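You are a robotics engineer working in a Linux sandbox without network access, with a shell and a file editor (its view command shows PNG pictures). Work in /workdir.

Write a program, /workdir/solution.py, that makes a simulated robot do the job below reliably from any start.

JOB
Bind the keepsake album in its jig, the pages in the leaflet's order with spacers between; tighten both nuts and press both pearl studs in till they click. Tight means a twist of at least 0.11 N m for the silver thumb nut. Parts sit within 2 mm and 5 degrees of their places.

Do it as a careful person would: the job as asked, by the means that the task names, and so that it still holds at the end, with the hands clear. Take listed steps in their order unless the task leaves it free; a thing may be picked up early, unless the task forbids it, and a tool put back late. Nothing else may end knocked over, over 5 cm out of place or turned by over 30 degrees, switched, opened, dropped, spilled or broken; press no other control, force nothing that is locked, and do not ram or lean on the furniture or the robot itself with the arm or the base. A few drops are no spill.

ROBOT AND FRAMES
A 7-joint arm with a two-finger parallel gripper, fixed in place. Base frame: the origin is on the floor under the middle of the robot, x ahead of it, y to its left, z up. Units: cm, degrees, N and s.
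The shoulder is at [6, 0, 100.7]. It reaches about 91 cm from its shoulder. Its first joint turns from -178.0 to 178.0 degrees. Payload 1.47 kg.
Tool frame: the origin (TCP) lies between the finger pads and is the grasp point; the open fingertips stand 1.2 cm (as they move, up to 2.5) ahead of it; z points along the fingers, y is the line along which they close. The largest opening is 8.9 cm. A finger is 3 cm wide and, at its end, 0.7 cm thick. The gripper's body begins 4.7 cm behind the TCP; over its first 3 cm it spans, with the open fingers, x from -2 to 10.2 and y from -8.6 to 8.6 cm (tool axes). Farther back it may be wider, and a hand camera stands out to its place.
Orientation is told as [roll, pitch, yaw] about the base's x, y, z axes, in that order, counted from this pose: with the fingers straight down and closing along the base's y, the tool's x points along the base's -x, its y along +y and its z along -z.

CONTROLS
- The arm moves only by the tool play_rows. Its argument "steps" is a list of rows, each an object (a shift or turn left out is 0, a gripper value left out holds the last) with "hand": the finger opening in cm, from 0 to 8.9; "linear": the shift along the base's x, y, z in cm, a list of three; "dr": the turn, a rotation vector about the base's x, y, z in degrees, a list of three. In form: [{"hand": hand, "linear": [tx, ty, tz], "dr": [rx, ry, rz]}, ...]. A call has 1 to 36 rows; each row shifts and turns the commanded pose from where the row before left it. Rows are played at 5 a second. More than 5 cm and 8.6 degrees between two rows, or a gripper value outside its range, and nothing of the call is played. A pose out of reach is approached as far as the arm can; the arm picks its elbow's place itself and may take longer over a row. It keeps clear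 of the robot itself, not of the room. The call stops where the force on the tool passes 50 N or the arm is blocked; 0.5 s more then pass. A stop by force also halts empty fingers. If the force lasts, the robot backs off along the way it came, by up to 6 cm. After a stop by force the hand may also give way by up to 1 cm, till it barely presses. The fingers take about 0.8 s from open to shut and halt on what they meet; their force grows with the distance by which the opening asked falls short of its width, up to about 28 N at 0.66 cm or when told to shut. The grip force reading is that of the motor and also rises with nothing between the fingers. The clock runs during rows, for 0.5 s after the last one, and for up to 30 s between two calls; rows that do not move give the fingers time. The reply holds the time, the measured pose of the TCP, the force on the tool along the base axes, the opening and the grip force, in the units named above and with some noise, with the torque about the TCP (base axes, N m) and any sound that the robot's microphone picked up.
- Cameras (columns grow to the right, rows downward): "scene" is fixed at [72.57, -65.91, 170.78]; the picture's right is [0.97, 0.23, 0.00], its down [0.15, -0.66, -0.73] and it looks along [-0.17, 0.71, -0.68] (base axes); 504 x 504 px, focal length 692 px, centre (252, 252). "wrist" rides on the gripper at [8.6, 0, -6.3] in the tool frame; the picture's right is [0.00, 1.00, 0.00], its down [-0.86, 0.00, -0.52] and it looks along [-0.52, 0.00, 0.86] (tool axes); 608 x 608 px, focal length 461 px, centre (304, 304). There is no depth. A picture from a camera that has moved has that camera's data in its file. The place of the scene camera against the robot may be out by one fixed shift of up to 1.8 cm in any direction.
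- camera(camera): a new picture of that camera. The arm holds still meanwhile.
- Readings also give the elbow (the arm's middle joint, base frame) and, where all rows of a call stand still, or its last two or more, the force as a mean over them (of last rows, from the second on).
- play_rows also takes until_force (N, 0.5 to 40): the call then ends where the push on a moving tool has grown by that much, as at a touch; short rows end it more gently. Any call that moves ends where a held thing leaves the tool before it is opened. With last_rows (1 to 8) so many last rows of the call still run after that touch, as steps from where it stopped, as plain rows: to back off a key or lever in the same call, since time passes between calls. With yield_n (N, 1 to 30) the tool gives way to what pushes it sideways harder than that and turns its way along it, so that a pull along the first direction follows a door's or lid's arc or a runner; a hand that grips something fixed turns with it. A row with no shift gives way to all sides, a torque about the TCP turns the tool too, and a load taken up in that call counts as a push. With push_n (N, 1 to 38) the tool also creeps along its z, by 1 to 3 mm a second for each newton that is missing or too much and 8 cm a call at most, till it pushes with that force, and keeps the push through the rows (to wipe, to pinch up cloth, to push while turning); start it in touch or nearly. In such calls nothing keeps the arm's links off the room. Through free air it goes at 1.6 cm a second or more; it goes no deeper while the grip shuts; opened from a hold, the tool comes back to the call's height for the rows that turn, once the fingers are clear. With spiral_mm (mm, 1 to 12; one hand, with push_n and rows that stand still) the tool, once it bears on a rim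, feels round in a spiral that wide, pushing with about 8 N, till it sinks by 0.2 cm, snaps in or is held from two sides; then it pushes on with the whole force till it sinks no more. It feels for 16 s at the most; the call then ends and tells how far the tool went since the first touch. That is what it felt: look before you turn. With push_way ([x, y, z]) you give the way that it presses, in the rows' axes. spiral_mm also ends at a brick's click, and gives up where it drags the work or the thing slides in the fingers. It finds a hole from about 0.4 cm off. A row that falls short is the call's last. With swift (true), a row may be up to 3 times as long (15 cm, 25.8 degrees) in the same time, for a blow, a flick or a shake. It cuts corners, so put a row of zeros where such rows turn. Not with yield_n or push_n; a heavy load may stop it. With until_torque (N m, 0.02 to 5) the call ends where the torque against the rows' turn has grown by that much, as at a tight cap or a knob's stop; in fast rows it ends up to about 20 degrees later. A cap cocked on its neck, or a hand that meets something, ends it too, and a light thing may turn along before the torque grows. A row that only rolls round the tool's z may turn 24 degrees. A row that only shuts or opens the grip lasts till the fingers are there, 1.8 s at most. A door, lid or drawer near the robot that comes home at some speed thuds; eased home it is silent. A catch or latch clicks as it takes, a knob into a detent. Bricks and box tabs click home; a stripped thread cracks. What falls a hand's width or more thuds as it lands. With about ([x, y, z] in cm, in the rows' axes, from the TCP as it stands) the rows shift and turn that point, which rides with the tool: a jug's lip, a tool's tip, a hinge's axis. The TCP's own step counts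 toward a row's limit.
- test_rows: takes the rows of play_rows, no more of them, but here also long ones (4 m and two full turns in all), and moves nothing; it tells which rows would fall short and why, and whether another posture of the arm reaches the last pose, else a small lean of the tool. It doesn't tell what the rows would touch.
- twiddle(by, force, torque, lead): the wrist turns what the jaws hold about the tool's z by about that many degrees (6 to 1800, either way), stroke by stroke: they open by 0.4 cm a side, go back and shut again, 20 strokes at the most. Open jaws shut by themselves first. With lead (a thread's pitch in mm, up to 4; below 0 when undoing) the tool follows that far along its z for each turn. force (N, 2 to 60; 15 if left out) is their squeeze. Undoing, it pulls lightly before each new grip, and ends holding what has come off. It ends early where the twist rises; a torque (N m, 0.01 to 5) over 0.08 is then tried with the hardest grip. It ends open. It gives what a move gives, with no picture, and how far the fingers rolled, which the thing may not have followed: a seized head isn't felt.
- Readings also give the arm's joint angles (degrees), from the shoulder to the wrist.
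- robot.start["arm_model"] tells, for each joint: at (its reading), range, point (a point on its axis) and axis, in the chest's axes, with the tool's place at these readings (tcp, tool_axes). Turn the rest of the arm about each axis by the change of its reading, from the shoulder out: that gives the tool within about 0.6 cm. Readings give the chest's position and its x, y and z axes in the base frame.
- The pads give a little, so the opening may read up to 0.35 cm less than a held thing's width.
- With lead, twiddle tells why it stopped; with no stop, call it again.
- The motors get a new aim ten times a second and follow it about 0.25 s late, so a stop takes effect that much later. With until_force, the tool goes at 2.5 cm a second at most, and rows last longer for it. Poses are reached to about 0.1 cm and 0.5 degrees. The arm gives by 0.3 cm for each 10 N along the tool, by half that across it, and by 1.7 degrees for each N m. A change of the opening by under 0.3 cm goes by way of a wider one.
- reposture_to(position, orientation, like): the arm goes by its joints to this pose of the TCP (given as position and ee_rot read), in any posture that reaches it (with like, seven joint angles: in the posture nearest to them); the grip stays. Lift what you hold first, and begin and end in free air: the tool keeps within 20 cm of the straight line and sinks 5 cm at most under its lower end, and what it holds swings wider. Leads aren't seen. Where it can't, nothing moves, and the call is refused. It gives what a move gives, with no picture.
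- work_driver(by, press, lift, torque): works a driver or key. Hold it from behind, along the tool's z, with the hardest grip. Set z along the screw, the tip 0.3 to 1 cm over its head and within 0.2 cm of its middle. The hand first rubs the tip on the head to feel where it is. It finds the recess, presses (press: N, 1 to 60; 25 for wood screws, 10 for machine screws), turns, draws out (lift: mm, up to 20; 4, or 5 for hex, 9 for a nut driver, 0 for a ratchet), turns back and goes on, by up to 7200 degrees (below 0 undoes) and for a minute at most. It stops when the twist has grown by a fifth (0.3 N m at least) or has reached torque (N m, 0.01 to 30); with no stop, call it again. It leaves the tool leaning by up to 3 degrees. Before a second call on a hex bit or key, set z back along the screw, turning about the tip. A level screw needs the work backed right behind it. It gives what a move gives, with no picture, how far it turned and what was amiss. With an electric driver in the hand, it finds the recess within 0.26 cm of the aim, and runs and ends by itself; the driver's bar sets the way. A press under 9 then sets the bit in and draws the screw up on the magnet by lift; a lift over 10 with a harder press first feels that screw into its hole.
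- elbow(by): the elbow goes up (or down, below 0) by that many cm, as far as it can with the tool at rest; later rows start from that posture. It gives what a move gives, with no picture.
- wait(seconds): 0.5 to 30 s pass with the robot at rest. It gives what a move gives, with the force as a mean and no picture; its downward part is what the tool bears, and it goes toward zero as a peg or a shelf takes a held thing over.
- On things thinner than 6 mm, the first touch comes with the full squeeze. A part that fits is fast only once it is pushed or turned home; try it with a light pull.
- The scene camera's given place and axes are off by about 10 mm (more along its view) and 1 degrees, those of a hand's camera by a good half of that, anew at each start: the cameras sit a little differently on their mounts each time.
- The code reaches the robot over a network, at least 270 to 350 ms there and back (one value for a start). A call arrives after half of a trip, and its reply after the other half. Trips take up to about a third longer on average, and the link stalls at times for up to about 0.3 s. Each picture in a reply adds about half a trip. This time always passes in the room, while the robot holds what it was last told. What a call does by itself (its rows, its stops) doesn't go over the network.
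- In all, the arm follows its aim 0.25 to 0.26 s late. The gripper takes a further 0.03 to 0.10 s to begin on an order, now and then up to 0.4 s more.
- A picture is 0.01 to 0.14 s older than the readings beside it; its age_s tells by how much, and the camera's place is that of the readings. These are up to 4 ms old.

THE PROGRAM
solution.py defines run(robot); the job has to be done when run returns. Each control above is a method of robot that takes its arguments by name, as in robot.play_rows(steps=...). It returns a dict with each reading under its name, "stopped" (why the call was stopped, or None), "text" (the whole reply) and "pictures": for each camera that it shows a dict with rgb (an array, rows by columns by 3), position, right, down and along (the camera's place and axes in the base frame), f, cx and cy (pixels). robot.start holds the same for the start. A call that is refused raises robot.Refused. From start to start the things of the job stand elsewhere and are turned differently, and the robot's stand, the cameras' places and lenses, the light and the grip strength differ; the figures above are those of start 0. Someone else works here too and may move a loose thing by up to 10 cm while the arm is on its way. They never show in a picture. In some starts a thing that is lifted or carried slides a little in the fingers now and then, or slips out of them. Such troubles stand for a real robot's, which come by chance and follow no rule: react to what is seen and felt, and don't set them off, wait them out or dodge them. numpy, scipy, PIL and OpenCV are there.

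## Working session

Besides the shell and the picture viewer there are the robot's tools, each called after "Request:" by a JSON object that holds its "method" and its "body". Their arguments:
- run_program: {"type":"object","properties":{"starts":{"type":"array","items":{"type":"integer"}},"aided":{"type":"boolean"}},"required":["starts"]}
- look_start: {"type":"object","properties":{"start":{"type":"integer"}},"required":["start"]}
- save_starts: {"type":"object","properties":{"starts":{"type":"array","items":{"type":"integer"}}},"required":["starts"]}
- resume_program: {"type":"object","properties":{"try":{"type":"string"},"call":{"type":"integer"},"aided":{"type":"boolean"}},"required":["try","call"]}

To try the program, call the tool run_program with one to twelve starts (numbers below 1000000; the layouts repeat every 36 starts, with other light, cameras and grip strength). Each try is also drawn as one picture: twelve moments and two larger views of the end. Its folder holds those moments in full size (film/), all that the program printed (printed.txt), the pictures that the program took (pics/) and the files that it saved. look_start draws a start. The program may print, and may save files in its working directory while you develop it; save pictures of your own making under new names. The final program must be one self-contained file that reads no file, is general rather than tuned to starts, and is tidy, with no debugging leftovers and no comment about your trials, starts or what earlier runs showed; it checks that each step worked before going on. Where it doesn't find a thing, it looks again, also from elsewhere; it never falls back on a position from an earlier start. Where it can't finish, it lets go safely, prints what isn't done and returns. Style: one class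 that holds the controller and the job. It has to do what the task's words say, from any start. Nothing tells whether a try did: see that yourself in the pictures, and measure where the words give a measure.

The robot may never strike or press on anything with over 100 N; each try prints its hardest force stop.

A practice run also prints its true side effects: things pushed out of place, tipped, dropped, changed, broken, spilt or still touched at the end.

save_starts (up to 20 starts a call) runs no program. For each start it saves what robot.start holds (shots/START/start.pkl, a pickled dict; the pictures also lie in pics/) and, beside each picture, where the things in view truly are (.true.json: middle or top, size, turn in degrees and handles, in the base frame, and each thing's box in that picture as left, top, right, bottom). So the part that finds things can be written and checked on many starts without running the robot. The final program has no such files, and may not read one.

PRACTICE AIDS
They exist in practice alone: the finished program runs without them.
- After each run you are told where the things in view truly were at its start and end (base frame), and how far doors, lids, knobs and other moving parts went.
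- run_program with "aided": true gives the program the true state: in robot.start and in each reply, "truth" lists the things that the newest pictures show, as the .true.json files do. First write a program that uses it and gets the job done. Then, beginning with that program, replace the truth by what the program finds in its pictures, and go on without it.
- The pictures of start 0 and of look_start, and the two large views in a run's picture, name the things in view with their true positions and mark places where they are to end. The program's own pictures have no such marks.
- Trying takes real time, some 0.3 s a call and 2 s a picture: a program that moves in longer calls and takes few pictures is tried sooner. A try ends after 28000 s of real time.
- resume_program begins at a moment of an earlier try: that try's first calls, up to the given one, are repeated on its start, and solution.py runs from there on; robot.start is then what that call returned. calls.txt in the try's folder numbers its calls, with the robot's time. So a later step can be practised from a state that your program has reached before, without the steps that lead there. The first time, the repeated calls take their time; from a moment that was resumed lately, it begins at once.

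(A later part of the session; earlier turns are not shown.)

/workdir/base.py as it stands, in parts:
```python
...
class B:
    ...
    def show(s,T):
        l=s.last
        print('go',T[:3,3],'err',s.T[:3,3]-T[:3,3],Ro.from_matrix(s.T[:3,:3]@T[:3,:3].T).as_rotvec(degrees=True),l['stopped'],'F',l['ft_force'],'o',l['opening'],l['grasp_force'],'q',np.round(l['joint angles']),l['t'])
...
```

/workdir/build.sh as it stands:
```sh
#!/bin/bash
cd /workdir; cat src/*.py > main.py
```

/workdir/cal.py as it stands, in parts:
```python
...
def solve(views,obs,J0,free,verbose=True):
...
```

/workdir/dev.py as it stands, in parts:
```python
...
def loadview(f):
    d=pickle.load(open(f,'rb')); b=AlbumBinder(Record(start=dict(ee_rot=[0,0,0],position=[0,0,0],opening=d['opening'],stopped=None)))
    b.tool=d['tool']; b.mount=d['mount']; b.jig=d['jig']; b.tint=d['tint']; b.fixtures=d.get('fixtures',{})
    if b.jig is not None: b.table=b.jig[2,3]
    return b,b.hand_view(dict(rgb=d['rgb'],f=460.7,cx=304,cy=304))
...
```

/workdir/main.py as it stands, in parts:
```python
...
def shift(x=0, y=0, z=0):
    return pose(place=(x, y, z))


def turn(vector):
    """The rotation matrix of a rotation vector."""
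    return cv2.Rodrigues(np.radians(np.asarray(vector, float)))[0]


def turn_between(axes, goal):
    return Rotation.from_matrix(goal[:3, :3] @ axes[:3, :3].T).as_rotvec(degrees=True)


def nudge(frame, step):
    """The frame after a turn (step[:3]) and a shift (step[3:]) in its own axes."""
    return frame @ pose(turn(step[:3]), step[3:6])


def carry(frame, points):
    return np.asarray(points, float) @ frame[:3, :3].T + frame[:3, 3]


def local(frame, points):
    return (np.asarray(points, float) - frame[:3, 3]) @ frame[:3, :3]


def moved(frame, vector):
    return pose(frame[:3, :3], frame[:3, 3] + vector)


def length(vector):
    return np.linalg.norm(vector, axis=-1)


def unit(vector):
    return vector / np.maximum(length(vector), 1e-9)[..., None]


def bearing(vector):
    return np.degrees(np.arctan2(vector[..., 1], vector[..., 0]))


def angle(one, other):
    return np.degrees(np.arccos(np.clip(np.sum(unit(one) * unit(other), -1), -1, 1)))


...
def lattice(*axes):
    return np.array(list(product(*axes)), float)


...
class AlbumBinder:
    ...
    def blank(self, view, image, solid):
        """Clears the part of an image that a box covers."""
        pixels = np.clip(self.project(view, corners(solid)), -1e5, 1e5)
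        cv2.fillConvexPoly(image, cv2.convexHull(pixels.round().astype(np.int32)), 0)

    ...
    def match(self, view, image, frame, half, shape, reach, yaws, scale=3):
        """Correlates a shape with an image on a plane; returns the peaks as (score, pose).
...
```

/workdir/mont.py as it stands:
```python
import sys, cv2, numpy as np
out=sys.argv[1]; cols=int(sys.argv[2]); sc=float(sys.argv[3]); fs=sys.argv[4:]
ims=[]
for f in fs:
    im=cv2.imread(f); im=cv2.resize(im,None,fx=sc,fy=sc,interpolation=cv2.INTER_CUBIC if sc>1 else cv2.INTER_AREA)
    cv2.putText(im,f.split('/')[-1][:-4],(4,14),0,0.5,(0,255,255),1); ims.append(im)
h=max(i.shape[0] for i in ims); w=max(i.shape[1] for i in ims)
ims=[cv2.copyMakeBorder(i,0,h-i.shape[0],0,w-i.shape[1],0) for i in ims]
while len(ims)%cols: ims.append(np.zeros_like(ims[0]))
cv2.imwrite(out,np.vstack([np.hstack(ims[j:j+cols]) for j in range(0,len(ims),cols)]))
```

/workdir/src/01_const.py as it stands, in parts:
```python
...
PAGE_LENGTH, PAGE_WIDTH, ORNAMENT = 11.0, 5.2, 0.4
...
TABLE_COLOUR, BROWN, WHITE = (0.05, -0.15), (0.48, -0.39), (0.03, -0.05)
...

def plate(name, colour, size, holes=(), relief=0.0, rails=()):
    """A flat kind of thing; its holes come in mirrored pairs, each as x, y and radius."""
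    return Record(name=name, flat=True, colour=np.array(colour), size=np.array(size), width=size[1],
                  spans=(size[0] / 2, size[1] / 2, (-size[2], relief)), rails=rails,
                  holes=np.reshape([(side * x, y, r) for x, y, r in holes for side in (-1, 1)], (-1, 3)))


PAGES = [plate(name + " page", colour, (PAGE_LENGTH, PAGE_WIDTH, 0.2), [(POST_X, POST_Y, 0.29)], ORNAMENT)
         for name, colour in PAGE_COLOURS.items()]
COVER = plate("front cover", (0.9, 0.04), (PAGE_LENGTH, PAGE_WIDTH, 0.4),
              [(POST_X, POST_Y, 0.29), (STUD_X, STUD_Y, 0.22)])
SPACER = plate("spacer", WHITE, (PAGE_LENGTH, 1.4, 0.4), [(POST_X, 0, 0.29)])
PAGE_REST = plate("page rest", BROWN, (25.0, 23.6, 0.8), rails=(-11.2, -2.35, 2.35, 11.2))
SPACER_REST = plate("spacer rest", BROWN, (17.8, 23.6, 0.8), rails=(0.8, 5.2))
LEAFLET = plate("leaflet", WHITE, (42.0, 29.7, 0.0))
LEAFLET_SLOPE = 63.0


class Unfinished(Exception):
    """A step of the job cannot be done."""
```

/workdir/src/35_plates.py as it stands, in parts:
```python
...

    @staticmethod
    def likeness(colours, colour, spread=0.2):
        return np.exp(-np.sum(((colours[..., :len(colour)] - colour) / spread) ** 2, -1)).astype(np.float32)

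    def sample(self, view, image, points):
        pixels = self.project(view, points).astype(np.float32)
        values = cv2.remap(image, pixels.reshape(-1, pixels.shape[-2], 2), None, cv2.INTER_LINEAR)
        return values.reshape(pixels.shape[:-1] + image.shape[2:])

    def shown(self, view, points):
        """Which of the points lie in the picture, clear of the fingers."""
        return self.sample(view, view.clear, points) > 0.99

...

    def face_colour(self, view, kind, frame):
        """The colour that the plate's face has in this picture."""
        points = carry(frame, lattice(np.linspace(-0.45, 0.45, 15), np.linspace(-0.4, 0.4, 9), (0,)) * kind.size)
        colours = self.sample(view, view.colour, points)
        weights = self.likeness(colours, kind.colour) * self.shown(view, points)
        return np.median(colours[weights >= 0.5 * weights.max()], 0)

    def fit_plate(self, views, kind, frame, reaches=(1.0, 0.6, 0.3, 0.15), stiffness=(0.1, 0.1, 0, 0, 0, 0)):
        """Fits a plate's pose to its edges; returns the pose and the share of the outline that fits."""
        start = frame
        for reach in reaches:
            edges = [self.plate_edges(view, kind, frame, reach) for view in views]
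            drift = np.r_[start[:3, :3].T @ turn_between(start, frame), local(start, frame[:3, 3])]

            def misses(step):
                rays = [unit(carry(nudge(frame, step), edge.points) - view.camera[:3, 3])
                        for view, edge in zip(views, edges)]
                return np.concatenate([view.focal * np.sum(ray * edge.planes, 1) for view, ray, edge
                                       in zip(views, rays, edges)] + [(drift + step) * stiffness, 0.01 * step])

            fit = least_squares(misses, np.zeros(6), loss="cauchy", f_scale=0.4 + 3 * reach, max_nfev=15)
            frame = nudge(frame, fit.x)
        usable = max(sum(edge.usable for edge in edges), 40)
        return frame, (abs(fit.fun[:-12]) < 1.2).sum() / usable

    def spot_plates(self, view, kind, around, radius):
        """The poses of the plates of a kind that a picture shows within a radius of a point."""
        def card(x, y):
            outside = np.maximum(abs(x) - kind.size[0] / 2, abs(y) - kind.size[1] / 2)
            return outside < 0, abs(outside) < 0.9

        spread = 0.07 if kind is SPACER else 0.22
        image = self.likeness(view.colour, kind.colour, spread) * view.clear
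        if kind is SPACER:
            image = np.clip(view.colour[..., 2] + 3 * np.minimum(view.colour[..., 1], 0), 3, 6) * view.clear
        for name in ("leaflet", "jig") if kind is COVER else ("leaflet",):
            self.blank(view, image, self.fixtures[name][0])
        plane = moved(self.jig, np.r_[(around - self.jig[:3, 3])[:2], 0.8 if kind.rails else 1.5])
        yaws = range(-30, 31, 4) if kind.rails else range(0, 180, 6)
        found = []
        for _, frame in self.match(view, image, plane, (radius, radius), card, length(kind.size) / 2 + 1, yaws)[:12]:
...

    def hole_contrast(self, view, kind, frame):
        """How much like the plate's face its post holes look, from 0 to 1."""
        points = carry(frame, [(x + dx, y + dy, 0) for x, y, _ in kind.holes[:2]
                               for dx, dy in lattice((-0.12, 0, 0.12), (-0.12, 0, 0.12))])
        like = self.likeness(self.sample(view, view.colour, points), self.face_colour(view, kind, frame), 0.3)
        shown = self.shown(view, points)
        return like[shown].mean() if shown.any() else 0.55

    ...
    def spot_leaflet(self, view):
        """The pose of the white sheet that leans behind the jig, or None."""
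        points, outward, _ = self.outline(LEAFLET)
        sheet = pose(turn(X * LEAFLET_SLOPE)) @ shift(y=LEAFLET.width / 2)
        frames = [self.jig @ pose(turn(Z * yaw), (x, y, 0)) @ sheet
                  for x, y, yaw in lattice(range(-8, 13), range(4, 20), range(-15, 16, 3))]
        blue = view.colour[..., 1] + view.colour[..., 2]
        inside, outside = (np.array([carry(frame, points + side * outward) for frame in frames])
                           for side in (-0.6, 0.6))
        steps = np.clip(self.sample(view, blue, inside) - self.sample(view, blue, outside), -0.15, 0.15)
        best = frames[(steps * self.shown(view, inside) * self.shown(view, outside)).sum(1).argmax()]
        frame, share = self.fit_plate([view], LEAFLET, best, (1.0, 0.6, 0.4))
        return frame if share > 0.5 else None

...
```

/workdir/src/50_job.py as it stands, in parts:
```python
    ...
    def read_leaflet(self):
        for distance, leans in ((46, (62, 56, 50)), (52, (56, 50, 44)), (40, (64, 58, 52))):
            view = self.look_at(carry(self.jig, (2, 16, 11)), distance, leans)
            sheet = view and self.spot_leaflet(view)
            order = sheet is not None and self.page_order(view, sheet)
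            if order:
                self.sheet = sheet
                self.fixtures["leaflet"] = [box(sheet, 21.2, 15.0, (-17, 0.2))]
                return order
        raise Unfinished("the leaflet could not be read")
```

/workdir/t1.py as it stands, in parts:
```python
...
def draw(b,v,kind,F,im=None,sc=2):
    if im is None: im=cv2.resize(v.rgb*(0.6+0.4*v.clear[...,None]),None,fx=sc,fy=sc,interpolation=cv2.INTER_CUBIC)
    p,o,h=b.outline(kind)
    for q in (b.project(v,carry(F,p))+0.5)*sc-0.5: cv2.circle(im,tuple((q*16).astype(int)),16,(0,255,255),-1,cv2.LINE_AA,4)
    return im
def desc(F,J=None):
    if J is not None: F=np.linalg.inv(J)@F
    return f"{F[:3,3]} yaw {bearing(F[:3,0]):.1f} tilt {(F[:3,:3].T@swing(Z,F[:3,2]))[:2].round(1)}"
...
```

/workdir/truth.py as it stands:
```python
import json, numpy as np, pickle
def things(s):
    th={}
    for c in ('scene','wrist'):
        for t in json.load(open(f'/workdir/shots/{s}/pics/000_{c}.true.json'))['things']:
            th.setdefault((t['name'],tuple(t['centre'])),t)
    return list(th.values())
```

Request:
{"method": "run_program", "body": {"starts": [8,16,14]}}

```text
start 8: the program ran to its end; ended at 60 s after 29 calls; force stops 0; side effects: none; picture: runs/010_start8/film.png
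truly, at the start (base frame, cm): spacer strip middle [23.7, 34.0, 75.8], turned -45.0 degrees; pink page middle [67.2, 4.1, 75.9], turned -47.0 degrees; spacer strip middle [26.5, 36.8, 75.8], turned -45.0 degrees; yellow page middle [64.0, 19.6, 75.9], turned -47.0 degrees; spacer strip middle [29.3, 39.7, 75.8], turned -45.0 degrees; green page middle [61.2, -1.5, 75.9], turned -47.0 degrees; spacer strip middle [32.2, 42.5, 75.8], turned -45.0 degrees; blue page middle [58.0, 14.0, 75.9], turned -47.0 degrees; spacer strip middle [35.0, 45.3, 75.8], turned -45.0 degrees; purple page middle [51.9, 8.4, 75.9], turned -47.0 degrees; spacer strip middle [37.8, 48.2, 75.8], turned -45.0 degrees; front cover middle [82.9, 8.5, 75.1], turned -161.0 degrees; silver thumb nut middle [41.6, 17.9, 74.5], turned -82.0 degrees; pearl stud middle [16.7, 36.4, 74.8], turned 37.0 degrees; silver thumb nut middle [30.7, 53.0, 75.3], turned 88.0 degrees; back cover middle [45.2, 32.3, 77.2], turned -45.0 degrees
truly, at the end (base frame, cm): pink page middle [67.2, 4.1, 75.9], turned -47.0 degrees; yellow page middle [64.0, 19.6, 75.9], turned -47.0 degrees; green page middle [61.2, -1.5, 75.9], turned -47.0 degrees; spacer strip middle [32.2, 42.5, 75.8], turned -45.0 degrees; blue page middle [58.0, 14.0, 75.9], turned -47.0 degrees; spacer strip middle [35.0, 45.3, 75.8], turned -45.0 degrees; purple page middle [51.9, 8.4, 75.9], turned -47.0 degrees; spacer strip middle [37.8, 48.2, 75.8], turned -45.0 degrees; front cover middle [82.9, 8.5, 75.1], turned -161.0 degrees; silver thumb nut middle [41.6, 17.9, 74.5], turned -82.0 degrees; silver thumb nut middle [30.7, 53.0, 75.3], turned 88.0 degrees; pearl stud middle [15.7, 46.6, 74.8], turned -93.0 degrees; page rest middle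 [62.6, 9.0, 74.8], turned -47.0 degrees; pencil case middle [91.9, 19.5, 77.0], turned -51.0 degrees
cal 0.19282881951176023 168 168 [45.18 32.19 74.03] -45.00809980846873 [0.17 0.63 0.84]
tint [ 0.06 -0.03  0.  ]
['pink page', 'yellow page', 'green page', 'blue page', 'purple page'] [[317   4   0   0   0]
 [  5 390   0   0   0]
 [  2  65 251   0   0]
 [ 12   0   0 205   4]
 [ 42   0   0   0 189]] [[ 1.    0.   -0.    3.11]
 [-0.    0.51 -0.86 17.78]
 [ 0.    0.86  0.51 13.73]
 [ 0.    0.    0.    1.  ]]
True 6.058528184890747
True 6.658586025238037
True 6.267837047576904
True 5.171420335769653
True 3.7548956871032715

start 16: the program ran to its end; ended at 61 s after 29 calls; force stops 0; side effects: none; picture: runs/010_start16/film.png
truly, at the start (base frame, cm): spacer strip middle [33.6, 36.0, 75.8], turned -47.0 degrees; pink page middle [73.0, 9.8, 75.9], turned -46.0 degrees; spacer strip middle [36.5, 38.7, 75.8], turned -47.0 degrees; yellow page middle [69.4, 25.3, 75.9], turned -46.0 degrees; spacer strip middle [39.5, 41.4, 75.8], turned -47.0 degrees; green page middle [67.1, 4.1, 75.9], turned -46.0 degrees; spacer strip middle [42.4, 44.1, 75.8], turned -47.0 degrees; blue page middle [63.5, 19.6, 75.9], turned -46.0 degrees; spacer strip middle [45.3, 46.9, 75.8], turned -47.0 degrees; purple page middle [57.6, 13.9, 75.9], turned -46.0 degrees; spacer strip middle [48.3, 49.6, 75.8], turned -47.0 degrees; front cover middle [82.7, 16.3, 75.6], turned -46.0 degrees; silver thumb nut middle [50.6, 62.3, 74.5], turned 95.0 degrees; pearl stud middle [46.2, 29.3, 74.8], turned -73.0 degrees; silver thumb nut middle [32.0, 52.5, 74.9], turned 49.0 degrees; pearl stud middle [47.8, 58.3, 74.8], turned 52.0 degrees
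truly, at the end (base frame, cm): spacer strip middle [33.6, 36.0, 75.8], turned -47.0 degrees; pink page middle [73.0, 9.8, 75.9], turned -46.0 degrees; spacer strip middle [36.5, 38.7, 75.8], turned -47.0 degrees; yellow page middle [69.4, 25.3, 75.9], turned -46.0 degrees; spacer strip middle [39.5, 41.4, 75.8], turned -47.0 degrees; green page middle [67.1, 4.1, 75.9], turned -46.0 degrees; spacer strip middle [42.4, 44.1, 75.8], turned -47.0 degrees; blue page middle [63.5, 19.6, 75.9], turned -46.0 degrees; spacer strip middle [45.3, 46.9, 75.8], turned -47.0 degrees; purple page middle [57.6, 13.9, 75.9], turned -46.0 degrees; spacer strip middle [48.3, 49.6, 75.8], turned -47.0 degrees; front cover middle [82.7, 16.3, 75.6], turned -46.0 degrees; silver thumb nut middle [50.6, 62.3, 74.5], turned 95.0 degrees; pearl stud middle [46.2, 29.3, 74.8], turned -73.0 degrees; silver thumb nut middle [32.0, 52.5, 74.9], turned 49.0 degrees; pearl stud middle [47.8, 58.3, 74.8], turned 52.0 degrees
cal 0.177644413423792 168 168 [55.78 35.71 74.01] -44.931065337941625 [ 0.51 -0.04 -0.5 ]
tint [ 0.01 -0.01  0.  ]
['pink page', 'yellow page', 'green page', 'blue page', 'purple page'] [[320  14   0   0   0]
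 [  7 396   0   0   0]
 [  5  55 272   0   0]
 [ 11   0   0 224   2]
 [ 38   1   0   0 204]] [[ 1.   -0.    0.01  4.13]
 [ 0.01  0.51 -0.86 17.14]
 [-0.    0.86  0.51 13.74]
 [ 0.    0.    0.    1.  ]]
True 6.149369716644287
True 4.69140100479126
True 6.702907085418701
True 5.745880842208862
True 4.391970872879028

start 14: the program ran to its end; ended at 60 s after 29 calls; force stops 0; side effects: none; picture: runs/010_start14/film.png
truly, at the start (base frame, cm): spacer strip middle [30.8, 26.9, 75.8], turned -45.0 degrees; pink page middle [68.8, 1.1, 75.9], turned -51.0 degrees; spacer strip middle [33.6, 29.8, 75.8], turned -45.0 degrees; yellow page middle [66.7, 16.8, 75.9], turned -51.0 degrees; spacer strip middle [36.4, 32.6, 75.8], turned -45.0 degrees; green page middle [60.8, -4.3, 75.9], turned 113.0 degrees; spacer strip middle [39.2, 35.4, 75.8], turned -45.0 degrees; blue page middle [60.3, 11.7, 75.9], turned -51.0 degrees; spacer strip middle [42.1, 38.3, 75.8], turned -45.0 degrees; purple page middle [53.9, 6.6, 75.9], turned -51.0 degrees; spacer strip middle [44.9, 41.1, 75.8], turned -45.0 degrees; front cover middle [80.0, 8.7, 75.2], turned 73.0 degrees; silver thumb nut middle [36.0, 50.2, 74.8], turned -119.0 degrees; pearl stud middle [45.1, 47.8, 74.8], turned 119.0 degrees; silver thumb nut middle [45.6, 23.4, 74.5], turned 61.0 degrees; pearl stud middle [50.3, 16.2, 74.8], turned -94.0 degrees
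truly, at the end (base frame, cm): spacer strip middle [30.8, 26.9, 75.8], turned -45.0 degrees; pink page middle [68.8, 1.1, 75.9], turned -51.0 degrees; spacer strip middle [33.6, 29.8, 75.8], turned -45.0 degrees; yellow page middle [66.7, 16.8, 75.9], turned -51.0 degrees; spacer strip middle [36.4, 32.6, 75.8], turned -45.0 degrees; green page middle [60.8, -4.3, 75.9], turned 113.0 degrees; spacer strip middle [39.2, 35.4, 75.8], turned -45.0 degrees; blue page middle [60.3, 11.7, 75.9], turned -51.0 degrees; spacer strip middle [42.1, 38.3, 75.8], turned -45.0 degrees; purple page middle [53.9, 6.6, 75.9], turned -51.0 degrees; spacer strip middle [44.9, 41.1, 75.8], turned -45.0 degrees; front cover middle [80.0, 8.7, 75.2], turned 73.0 degrees; silver thumb nut middle [36.0, 50.2, 74.8], turned -119.0 degrees; pearl stud middle [45.1, 47.8, 74.8], turned 119.0 degrees; silver thumb nut middle [45.6, 23.4, 74.5], turned 61.0 degrees; pearl stud middle [50.3, 16.2, 74.8], turned -94.0 degrees
cal 0.11207528593523364 168 168 [52.26 25.1  73.96] -45.07751025571575 [0.37 0.74 0.28]
tint [ 0.01 -0.03  0.  ]
['pink page', 'yellow page', 'green page', 'blue page', 'purple page'] [[323  10   0   0   0]
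 [  4 396   0   0   0]
 [  7  58 268   0   0]
 [  9   0   0 219   3]
 [ 46   0   0   0 192]] [[ 1.    0.   -0.01  2.89]
 [-0.01  0.51 -0.86 18.01]
 [ 0.    0.86  0.51 13.83]
 [ 0.    0.    0.    1.  ]]
True 6.309593677520752
True 5.555055141448975
True 5.520276784896851
True 4.344241142272949
True 4.116254568099976
```

```bash
cd /workdir; python3 mont.py v/m.png 5 0.8 $(for s in 8 16 14; do ls runs/010_start$s/pics/*wrist.png | tail -5; done)
```

```text
(no output)
```

View /workdir/v/m.png

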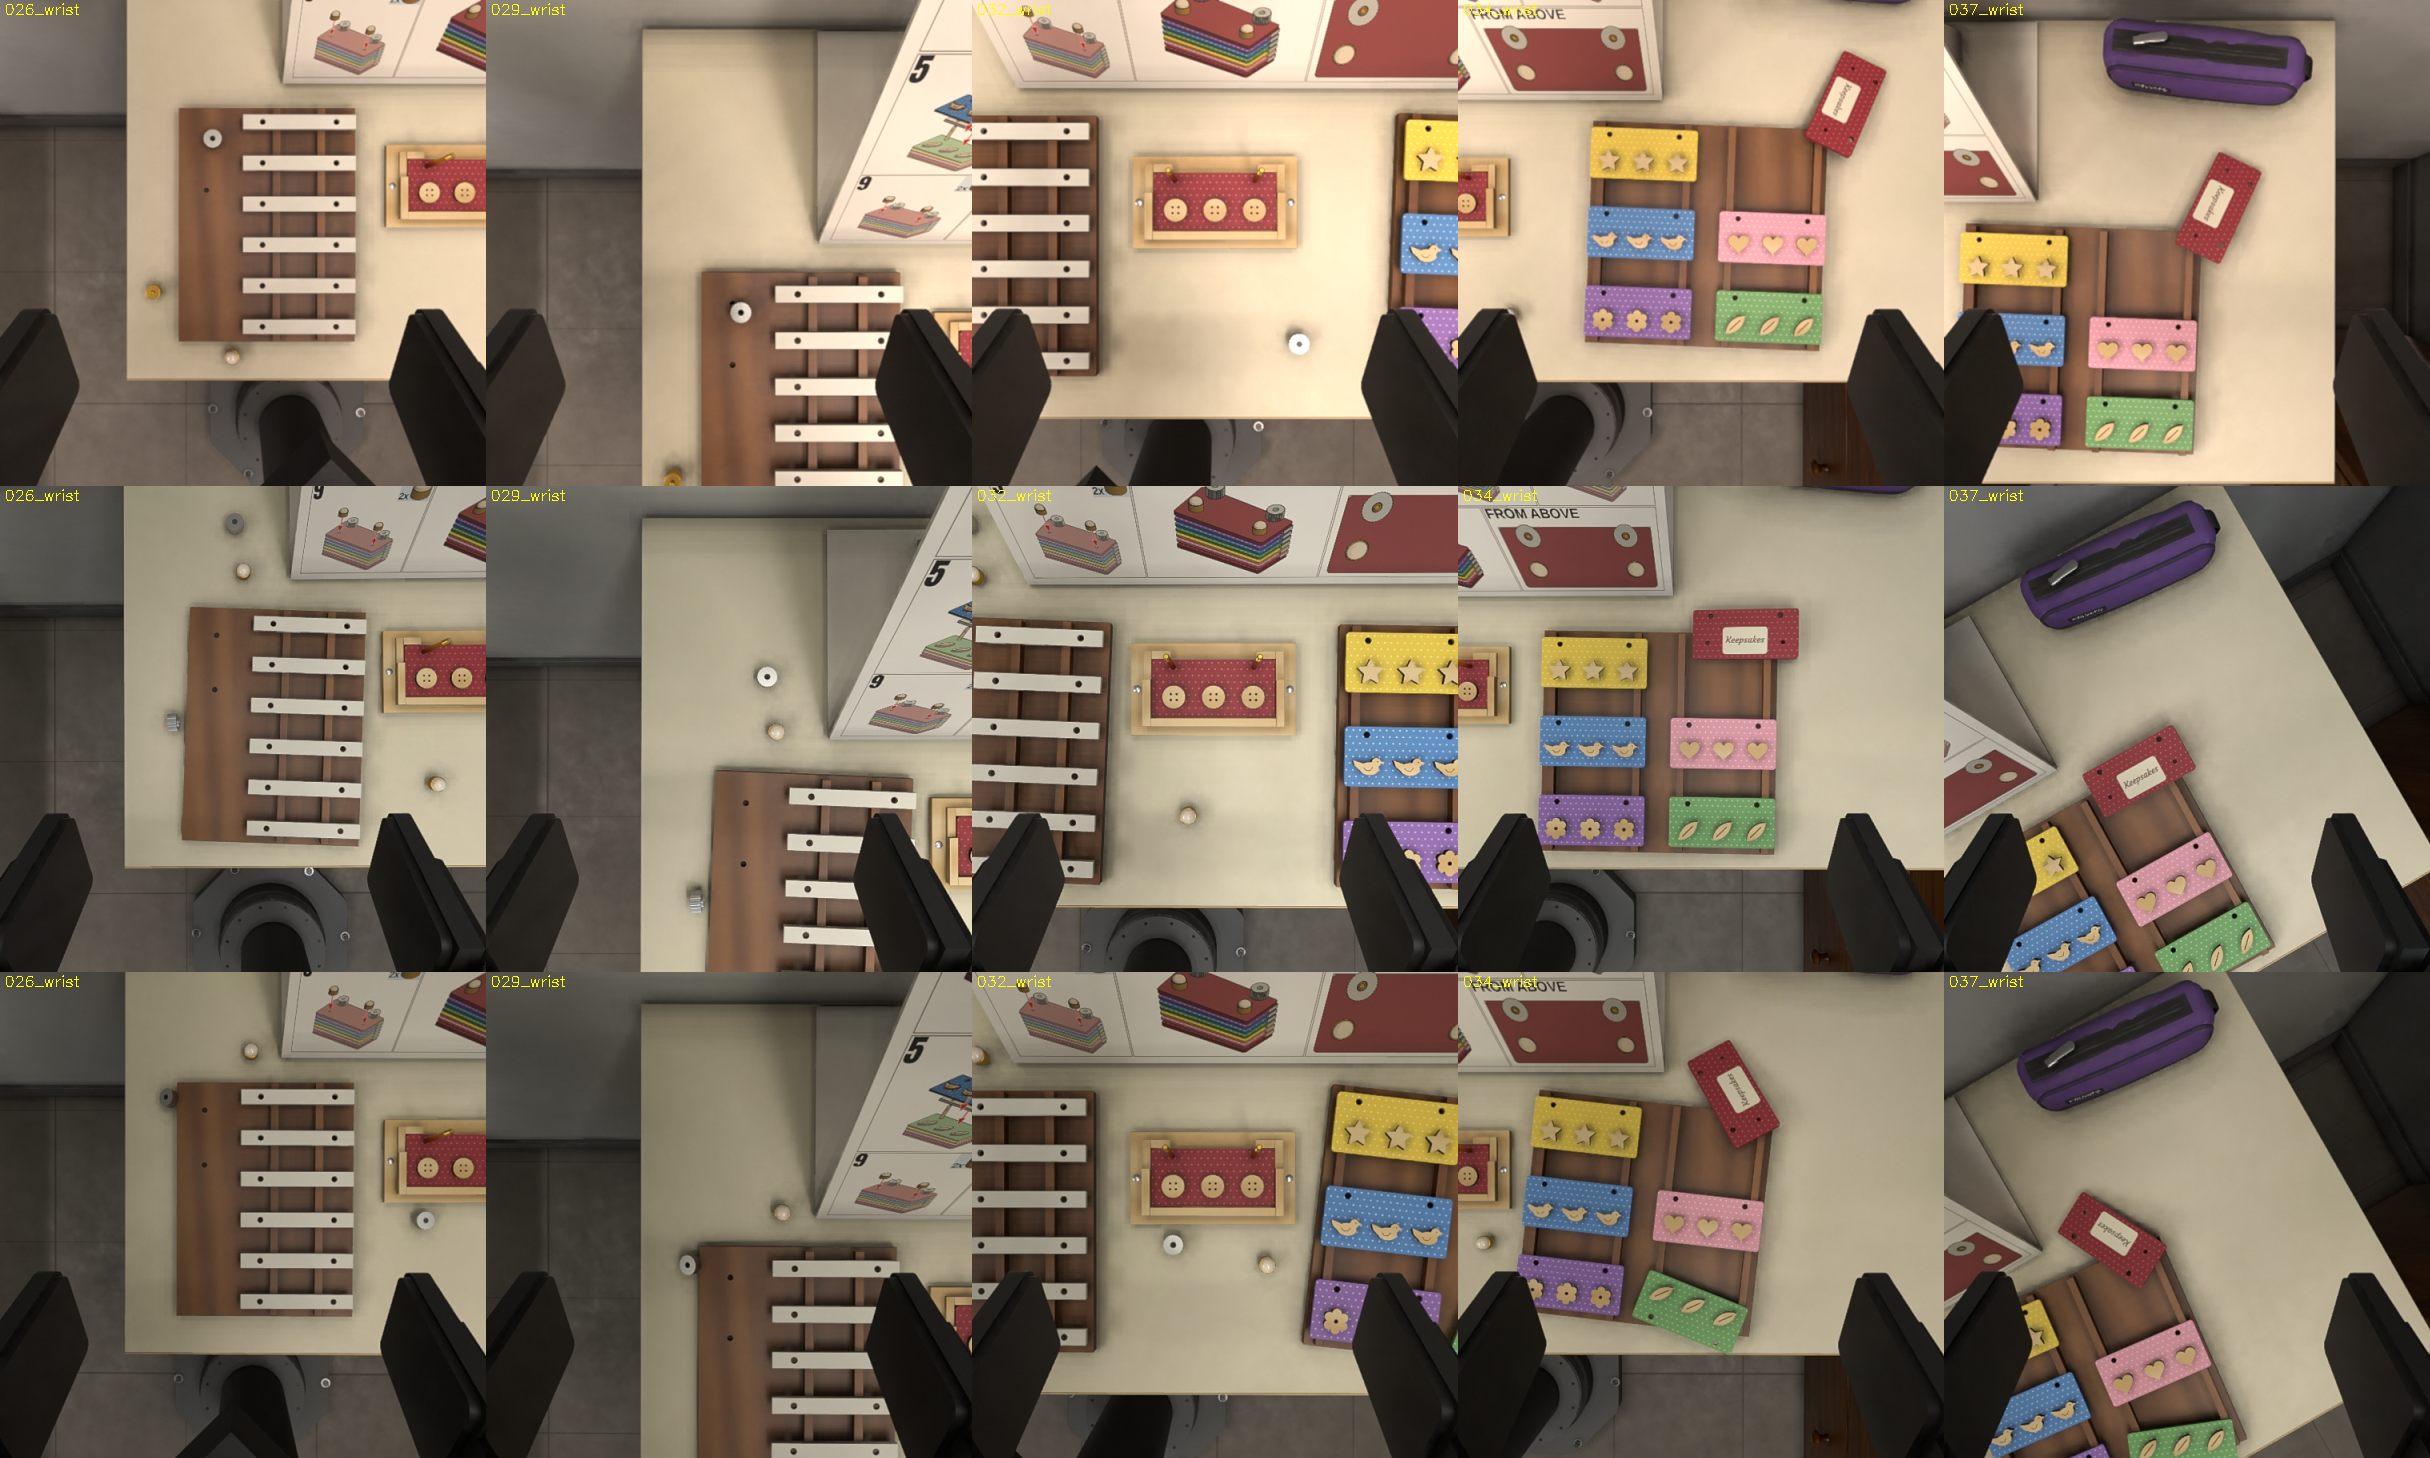

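```bash
cd /workdir; sed -i 's/^LEAFLET_SLOPE = 63.0/LEAFLET_SLOPE, LEAFLET_FOOT = 59.5, 1.0/' src/01_const.py; sed -i 's/sheet = pose(turn(X \* LEAFLET_SLOPE)) @/sheet = pose(turn(X * LEAFLET_SLOPE), Z * LEAFLET_FOOT) @/' src/35_plates.py; sed -i 's/box(sheet, 21.2, 15.0, (-17, 0.2))/box(sheet, 21.1, (-15.6, 15), (-19, 0.2))/' src/50_job.py; ./build.sh; cat > t2.py <<'E'
from t1 import *
from truth import things
import glob
for s in (8,16,14):
    fs=sorted(glob.glob(f'runs/010_start{s}/v*.pkl'))[-5:]
    th=things(s)
    for f,(u,w) in zip(fs,((-22,-4),(-26,12),(0,-2),(28,-3),(40,8))):
        b,v=loadview(f); t0=time.time()
        for k in [SPACER_REST,PAGE_REST,SPACER,COVER]+PAGES:
            for F in b.spot_plates(v,k,carry(b.jig,(u,w,0)),26):
                c=[t for t in th if t['name'].startswith(k.name) and ('rest' in t['name'])==bool(k.rails)]
                mid=carry(F,(0,0,np.mean(k.spans[2]))) 
                if c:
                    t=min(c,key=lambda t:length(mid-t['centre'])); e=mid-t['centre']; dy=(bearing(F[:3,0])-t['yaw']+180)%360-180; dt=angle(F[:3,2],Z)-t['tilt']
                    if length(e)>.3 or abs(dy)>2 or (abs(dt)>4 and k is not SPACER): print('  ',s,u,k.name,e,round(dy),round(dt),t['tilt'])
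                    else: print(k.name[:3],end=' ')
                else: print(k.name,desc(F,b.jig))
        print('|',s,u,round(time.time()-t0,1))
E
python3 t2.py
```

```text
spacer rest [-19.51  -3.98   0.72] yaw -0.1 tilt [-0.5 -0.4]
page rest [-15.93  -3.99   0.72] yaw -0.1 tilt [-0.3 -0.3]
   8 -22 spacer [-0.01 -0.1   0.57] 0 4 0
   8 -22 spacer [-0.14 -0.11  0.69] 0 6 0
   8 -22 spacer [-0.09 -0.11  0.35] 0 6 0
   8 -22 spacer [-0.01  0.01  0.5 ] -1 5 0
   8 -22 spacer [-0.09 -0.21  0.34] 1 5 0
spa | 8 -22 5.3
spacer rest [-19.6   -3.96   0.61] yaw -0.1 tilt [ 0.7 -0.8]
   8 -26 spacer [-0.   0.1  0.3] -1 1 0
   8 -26 spacer [0.05 0.15 0.54] -1 3 0
   8 -26 pink page [-29.24  42.94  -0.03] 0 18 0
| 8 -26 8.3
   8 0 spacer [ 0.47 -0.42  0.99] 0 4 0
   8 0 spacer [ 0.29 -0.48  0.94] 0 4 0
   8 0 spacer [ 0.33 -0.77  1.41] -1 5 0
   8 0 spacer [ 0.18 -0.73  0.95] -1 4 0
   8 0 blue page [-0.15 -0.03  0.39] 0 1 0
| 8 0 9.4
spacer rest [32.37 -4.26  0.75] yaw -2.2 tilt [-0.4 -0.4]
page rest [28.78 -4.12  0.71] yaw -2.2 tilt [-0.4 -0.5]
   8 28 spacer [ 36.38 -37.25   0.12] -2 1 0
fro    8 28 pink page [-0.01 -0.16  0.42] 0 3 0
yel gre blu pur | 8 28 21.5
fro pin    8 40 yellow page [ 0.07 -0.17  0.36] 0 2 0
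   8 40 yellow page [-3.51  3.79  3.22] 0 20 0
gre    8 40 blue page [-0.18 -0.07 -0.3 ] 0 3 0
pur | 8 40 22.6
spacer rest [-18.65  -5.37   0.76] yaw -2.1 tilt [-0. -0.]
page rest [-15.08  -5.64   0.73] yaw -2.2 tilt [2.  0.2]
spa spa spa spa spa spa | 16 -22 5.8
| 16 -26 7.2
spacer rest [-18.65  -5.47   0.7 ] yaw -2.2 tilt [ 0.5 -0.4]
   16 0 spacer [-0.04 -0.34  0.55] 0 3 0
   16 0 spacer [ 0.11 -0.2   0.55] 0 2 0
   16 0 spacer [ 0.18 -0.2   0.64] 0 2 0
   16 0 spacer [ 0.13 -0.41  0.74] 0 2 0
yel blu | 16 0 10.7
   16 28 spacer [ 31.91 -32.97  -0.11] 1 4 0
fro pin yel gre blu pur | 16 28 17.6
fro pin yel gre blu | 16 40 14.2
spacer rest [-19.65  -3.89   0.77] yaw -0.0 tilt [ 0.1 -0.1]
page rest [-16.05  -3.89   0.79] yaw -0.0 tilt [ 0.2 -0.1]
spa    14 -22 spacer [-0.02  0.09  0.38] 0 3 0
spa spa spa    14 -22 spacer [-0.02  0.08  0.42] 0 5 0
| 14 -22 5.4
spa | 14 -26 6.2
   14 0 spacer [ 0.26 -0.63  1.15] -1 5 0
   14 0 spacer [ 0.29 -0.46  0.96] -1 3 0
   14 0 spacer [ 0.44 -0.21  0.81] 0 3 0
   14 0 spacer [ 0.39 -0.24  0.78] 0 2 0
yel    14 0 yellow page [ 1.55 -3.4   3.86] -177 22 0
blu pur | 14 0 9.2
   14 28 front cover [ 0.16  0.16 -0.32] 0 0 10
pin yel gre blu pur | 14 28 17.1
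   14 40 front cover [-0.01  0.13 -0.4 ] 0 0 10
pin gre    14 40 blue page [-0.18  0.14 -0.31] 0 0 0
| 14 40 15.1
```

```bash
cd /workdir; python3 - <<'E'
s=open('src/01_const.py').read()
a=s.index('def plate('); b=s.index('PAGES =')
s=s[:a]+'''def plate(name, colour, size, holes=(), relief=0.0, rails=()):
    """A flat kind of thing; its holes come in mirrored pairs, each as x, y and radius.

    Its outline has points on the upper edges, the way out of the plate at each, and the number of
    the side that each lies on; the holes are side 4.
    """
    half, rows = np.array(size) / 2, []
    holes = [(side * x, y, radius) for x, y, radius in holes for side in (-1, 1)]
    for side, (along, out) in enumerate(((X, Y), (X, -Y), (Y, X), (Y, -X))):
        rows += [(*(share * along * (half - 0.35) + out * half), *out, side)
                 for share in np.linspace(-1, 1, 24 if side < 2 else 12)]
    for (x, y, radius), yaw in product(holes, range(0, 360, 30)):
        rows.append((*((x, y, 0) + radius * turn(Z * yaw)[0]), *-turn(Z * yaw)[0], 4))
    rows = np.array(rows)
    return Record(name=name, flat=True, colour=np.array(colour), size=2 * half, width=size[1],
                  spans=(half[0], half[1], (-size[2], relief)), rails=rails, holes=holes,
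                  outline=rows[:, :3], outward=rows[:, 3:6], sides=rows[:, 6].astype(int))


'''+s[b:]
open('src/01_const.py','w').write(s)
s=open('src/35_plates.py').read()
a=s.index('    @staticmethod\n    def outline'); b=s.index('    def hole_contrast')
s=s[:a]+'''    def face_colour(self, view, kind, frame):
        """The colour that the plate's face has in this picture."""
        points = carry(frame, FACE_GRID * kind.size)
        colours = self.sample(view, view.colour, points)
        weights = self.likeness(colours, kind.colour) * self.shown(view, points)
        return np.median(colours[weights >= 0.5 * weights.max()], 0)

    def plate_edges(self, view, kind, frame, reach):
        """Searches across the outline for the plate's edges, each seen as a plane through the camera.

        A white plate ends where its face does; a coloured one ends at the foot of the sides that show.
        """
        eye, white = view.camera[:3, 3], tuple(kind.colour) == WHITE
        hidden = (np.sum((local(frame, eye) - kind.outline) * kind.outward, 1) > 0) & (not white)
        points = kind.outline - np.outer(hidden, Z * kind.size[2])
        stride = length(frame[:3, 3] - eye) / view.focal / 2
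        span, count = max(4, round(0.25 / stride)), round(reach / stride)
        offsets = np.arange(-count - span, count + span + 1) * stride
        lines = carry(frame, points[:, None] + kind.outward[:, None] * offsets[:, None])
        like = self.likeness(self.sample(view, view.colour, lines), self.face_colour(view, kind, frame),
                             np.array((0.12, 0.12, 0.25) if white else (0.22, 0.22, 1.2)))
        total, offsets = np.cumsum(like, 1), offsets[span:-span]
        drop = (2 * total[:, span:-span] - total[:, :-2 * span] - total[:, 2 * span:]) / span
        slope = length(gaussian_filter1d(self.sample(view, view.rgb, lines), 1.5, 1, order=1))[:, span:-span]
        best = (np.maximum(drop, 0) ** 2 * slope * np.exp(-0.7 * (offsets / reach) ** 2)).argmax(1)
        near = slope ** 4 * (abs(np.arange(len(offsets)) - best[:, None]) <= 3) + 1e-9
        seen = carry(frame, points + kind.outward * (near @ offsets / near.sum(1))[:, None])
        usable = self.shown(view, lines[:, span:-span:2]).all(1) & ~(hidden & (kind.sides == 4))
        planes = unit(np.cross(seen - eye, np.cross(Z, kind.outward) @ frame[:3, :3].T))
        return (points[usable], planes[usable], np.tile(eye, (usable.sum(), 1)), kind.sides[usable],
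                drop[np.arange(len(points)), best][usable] > 0.25)

    def fit_plate(self, views, kind, frame, reaches=(1.0, 0.6, 0.3, 0.15), stiffness=(0.1, 0.1, 0, 0, 0, 0)):
        """Fits a plate's pose to its edges, held to the guess by a stiffness for each turn and shift.

        Returns the pose and its support: the share of the outline that fits, or 0 if a side is amiss.
        """
        start, spread, pull = frame, 0.0, np.r_[np.maximum(stiffness, 0.01), 1.0]
        for reach in reaches:
            points, planes, eyes, sides, found = map(np.concatenate, zip(
                *(self.plate_edges(view, kind, frame, reach) for view in views)))
            for _ in range(5):
                rays = carry(frame, points) - eyes
                normals = planes * (views[0].focal / length(rays))[:, None]
                misses = np.sum(rays * normals, 1) + spread
                normals = normals @ frame[:3, :3]
                slopes = np.c_[np.radians(np.cross(points, normals)), normals, np.ones(len(points))]
                weights = found / (1 + (misses / (0.4 + 3 * reach)) ** 2)
                drift = np.r_[turn_between(start, frame) @ start[:3, :3], local(start, frame[:3, 3]), spread]
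                step = -np.linalg.solve((slopes.T * weights) @ slopes + np.diag(pull ** 2),
                                        (slopes.T * weights) @ misses + pull ** 2 * drift)
                frame, spread = nudge(frame, step), spread + step[6]
        fitting = found & (abs(misses) < 1.3)
        shares = [fitting[sides == side].mean() for side in range(5) if (sides == side).sum() > 3]
        whole = len(shares) >= 4 and sorted(shares)[bool(kind.rails)] > 0.25 and abs(spread) < 1.5
        self.dbg = (np.round(shares, 2), spread)
        return frame, fitting.mean() if whole else 0.0

    def confirm_plate(self, views, kind, guess):
        """The pose of a plate that lies near a guess, turned so that its holes fit, or None."""
        def contrast(frame):
            return self.hole_contrast(views[-1], kind, frame)

        if length(self.face_colour(views[-1], kind, guess)[:2] - kind.colour) > 0.22:
            return None
        best, support = None, 0.55
        for tilt in ((0, 0), (20, 0), (-20, 0), (0, 12), (0, -12))[:5 if kind.width == PAGE_WIDTH else 1]:
            frame = self.fit_plate(views, kind, nudge(guess, (*tilt, 0, 0, 0, 0)), (1.0, 0.6, 0.3))[0]
            if kind.width == PAGE_WIDTH:
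                frame = min(frame, nudge(frame, (0, 0, 180, 0, 0, 0)), key=contrast)
            frame, share = self.fit_plate(views, kind, frame, (0.3, 0.15))
            if share > support and -0.6 < frame[2, 3] - self.table < 8 and (kind.rails or contrast(frame) < 0.6):
                best, support = frame, share
            if support > 0.85:
                break
        return best

    def spot_plates(self, view, kind, around, radius):
        """The poses of the plates of a kind that a picture shows within a radius of a point."""
        def card(x, y):
            outside = np.maximum(abs(x) - kind.size[0] / 2, abs(y) - kind.size[1] / 2)
            return outside < 0, abs(outside) < 0.9

        image = self.likeness(view.colour, kind.colour, 0.22) * view.clear
        if kind is SPACER:
            image = np.clip(view.colour[..., 2] + 3 * np.minimum(view.colour[..., 1], 0), 3, 6) * view.clear
        for name in ("leaflet", "jig") if kind is COVER else ("leaflet",):
            self.blank(view, image, self.fixtures[name][0])
        plane = moved(self.jig, np.r_[(around - self.jig[:3, 3])[:2], 0.8 if kind.rails else 1.5])
        yaws = range(-30, 31, 4) if kind.rails else range(0, 180, 7)
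        peaks = self.match(view, image, plane, (radius, radius), card, length(kind.size) / 2 + 1, yaws)
        found = []
        for score, frame in peaks[:14 if kind is SPACER else 3]:
            if all(length(frame[:3, 3] - other[:3, 3]) > kind.width * 0.7 for other in found):
                frame = self.confirm_plate([view], kind, frame)
                if frame is not None and all(length(frame[:3, 3] - other[:3, 3]) > 1 for other in found):
                    found.append(frame); self.score = score
        return found

'''+s[b:]
s=s.replace("points, outward, _ = self.outline(LEAFLET)\n        sheet","sheet").replace("carry(frame, points + side * outward)","carry(frame, LEAFLET.outline + side * LEAFLET.outward)")
open('src/35_plates.py','w').write(s)
s=open('src/01_const.py').read()
s=s.replace("\n\ndef plate(","FACE_GRID = lattice(np.linspace(-0.45, 0.45, 15), np.linspace(-0.4, 0.4, 9), (0,))\n\n\ndef plate(").replace('\nFACE_GRID','\nFACE_GRID')
open('src/01_const.py','w').write(s)
E
sed -i 's/p,o,h=b.outline(kind)/p=kind.outline/' t1.py
sed -i "s/for k in \[SPACER_REST,PAGE_REST,SPACER,COVER\]+PAGES/for k in [SPACER_REST,PAGE_REST,SPACER,COVER]+PAGES/; s/round(dt),t\['tilt'\])/round(dt),t['tilt'],b.fit_plate([v],k,F,(0.15,))[1],b.dbg)/" t2.py; ./build.sh; python3 t2.py
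```

```text
spacer rest [-19.51  -3.98   0.6 ] yaw -0.1 tilt [-0.5 -0.3]
page rest [-15.93  -3.99   0.72] yaw -0.1 tilt [-0.3 -0.3]
spa spa spa spa spa spa | 8 -22 1.8
| 8 -26 1.7
   8 0 spacer [ 0.15 -0.18  0.2 ] 0 1 0 1.0 (array([1., 1., 1., 1.]), np.float64(0.2926947712320003))
spa    8 0 spacer [ 0.15 -0.42  0.65] -1 3 0 1.0 (array([1., 1., 1., 1.]), np.float64(0.32109963189235363))
   8 0 spacer [ 0.09 -0.45  0.43] -1 4 0 1.0 (array([1., 1., 1., 1.]), np.float64(0.32165813872224247))
yel    8 0 blue page [-0.11 -0.07  0.35] 0 1 0 1.0 (array([1., 1., 1., 1.]), np.float64(0.10552422471100097))
| 8 0 2.2
spacer rest [32.37 -4.26  0.75] yaw -2.2 tilt [-0.3 -0.4]
page rest [28.78 -4.12  0.72] yaw -2.2 tilt [-0.4 -0.5]
   8 28 front cover [-0.09 -0.11  0.31] 0 1 10 0.9583333333333334 (array([1.  , 1.  , 1.  , 0.92, 0.88]), np.float64(-0.28001319920498446))
pin yel gre blu pur | 8 28 1.8
fro pin yel gre    8 40 blue page [-0.34 -0.03 -0.51] 0 3 0 1.0 (array([1., 1., 1., 1.]), np.float64(0.17791402001535228))
| 8 40 2.2
spacer rest [-18.64  -5.38   0.61] yaw -2.1 tilt [0.1 0.1]
page rest [-15.08  -5.69   0.74] yaw -2.3 tilt [2.6 0.2]
spa spa spa    16 -22 spacer [-0.03  0.04  0.01] 180 1 0 1.0 (array([1., 1., 1., 1., 1.]), np.float64(0.21811854453669358))
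spa spa | 16 -22 1.7
spa | 16 -26 1.5
   16 0 spacer [-0.08 -0.22  0.29] 0 1 0 1.0 (array([1., 1., 1., 1., 1.]), np.float64(0.16923654707517555))
spa    16 0 spacer [ 0.08 -0.14  0.41] 0 2 0 1.0 (array([1., 1., 1., 1.]), np.float64(0.11946351560566318))
   16 0 spacer [ 0.06 -0.28  0.44] 0 1 0 1.0 (array([1., 1., 1., 1.]), np.float64(0.13470567260813815))
yel blu | 16 0 2.2
fro pin yel gre blu pur | 16 28 2.0
fro pin yel gre blu | 16 40 2.8
spacer rest [-19.65  -3.89   0.79] yaw -0.0 tilt [ 0.1 -0.1]
page rest [-16.05  -3.9    0.79] yaw -0.0 tilt [ 0.2 -0.1]
spa spa spa spa spa spa | 14 -22 2.1
| 14 -26 2.0
   14 0 spacer [ 0.17 -0.31  0.59] -1 3 0 1.0 (array([1., 1., 1., 1.]), np.float64(0.22167389408874377))
   14 0 spacer [ 0.17 -0.23  0.48] -1 2 0 1.0 (array([1., 1., 1., 1.]), np.float64(0.19378906059817994))
   14 0 spacer [ 0.25 -0.07  0.36] 0 1 0 1.0 (array([1., 1., 1., 1.]), np.float64(0.18435306423919734))
   14 0 spacer [ 0.25 -0.08  0.39] 0 1 0 1.0 (array([1., 1., 1., 1.]), np.float64(0.17152068181076432))
   14 0 yellow page [ 0.26 -0.01 -0.75] 1 5 0 0.8765432098765432 (array([1.  , 1.  , 0.56, 1.  , 0.5 ]), np.float64(0.3027690544924118))
blu pur | 14 0 2.1
fro pin yel gre blu pur | 14 28 2.4
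fro pin    14 40 blue page [-0.15  0.13 -0.27] 0 0 0 1.0 (array([1., 1., 1., 1.]), np.float64(-0.007564836344879397))
| 14 40 2.9
```

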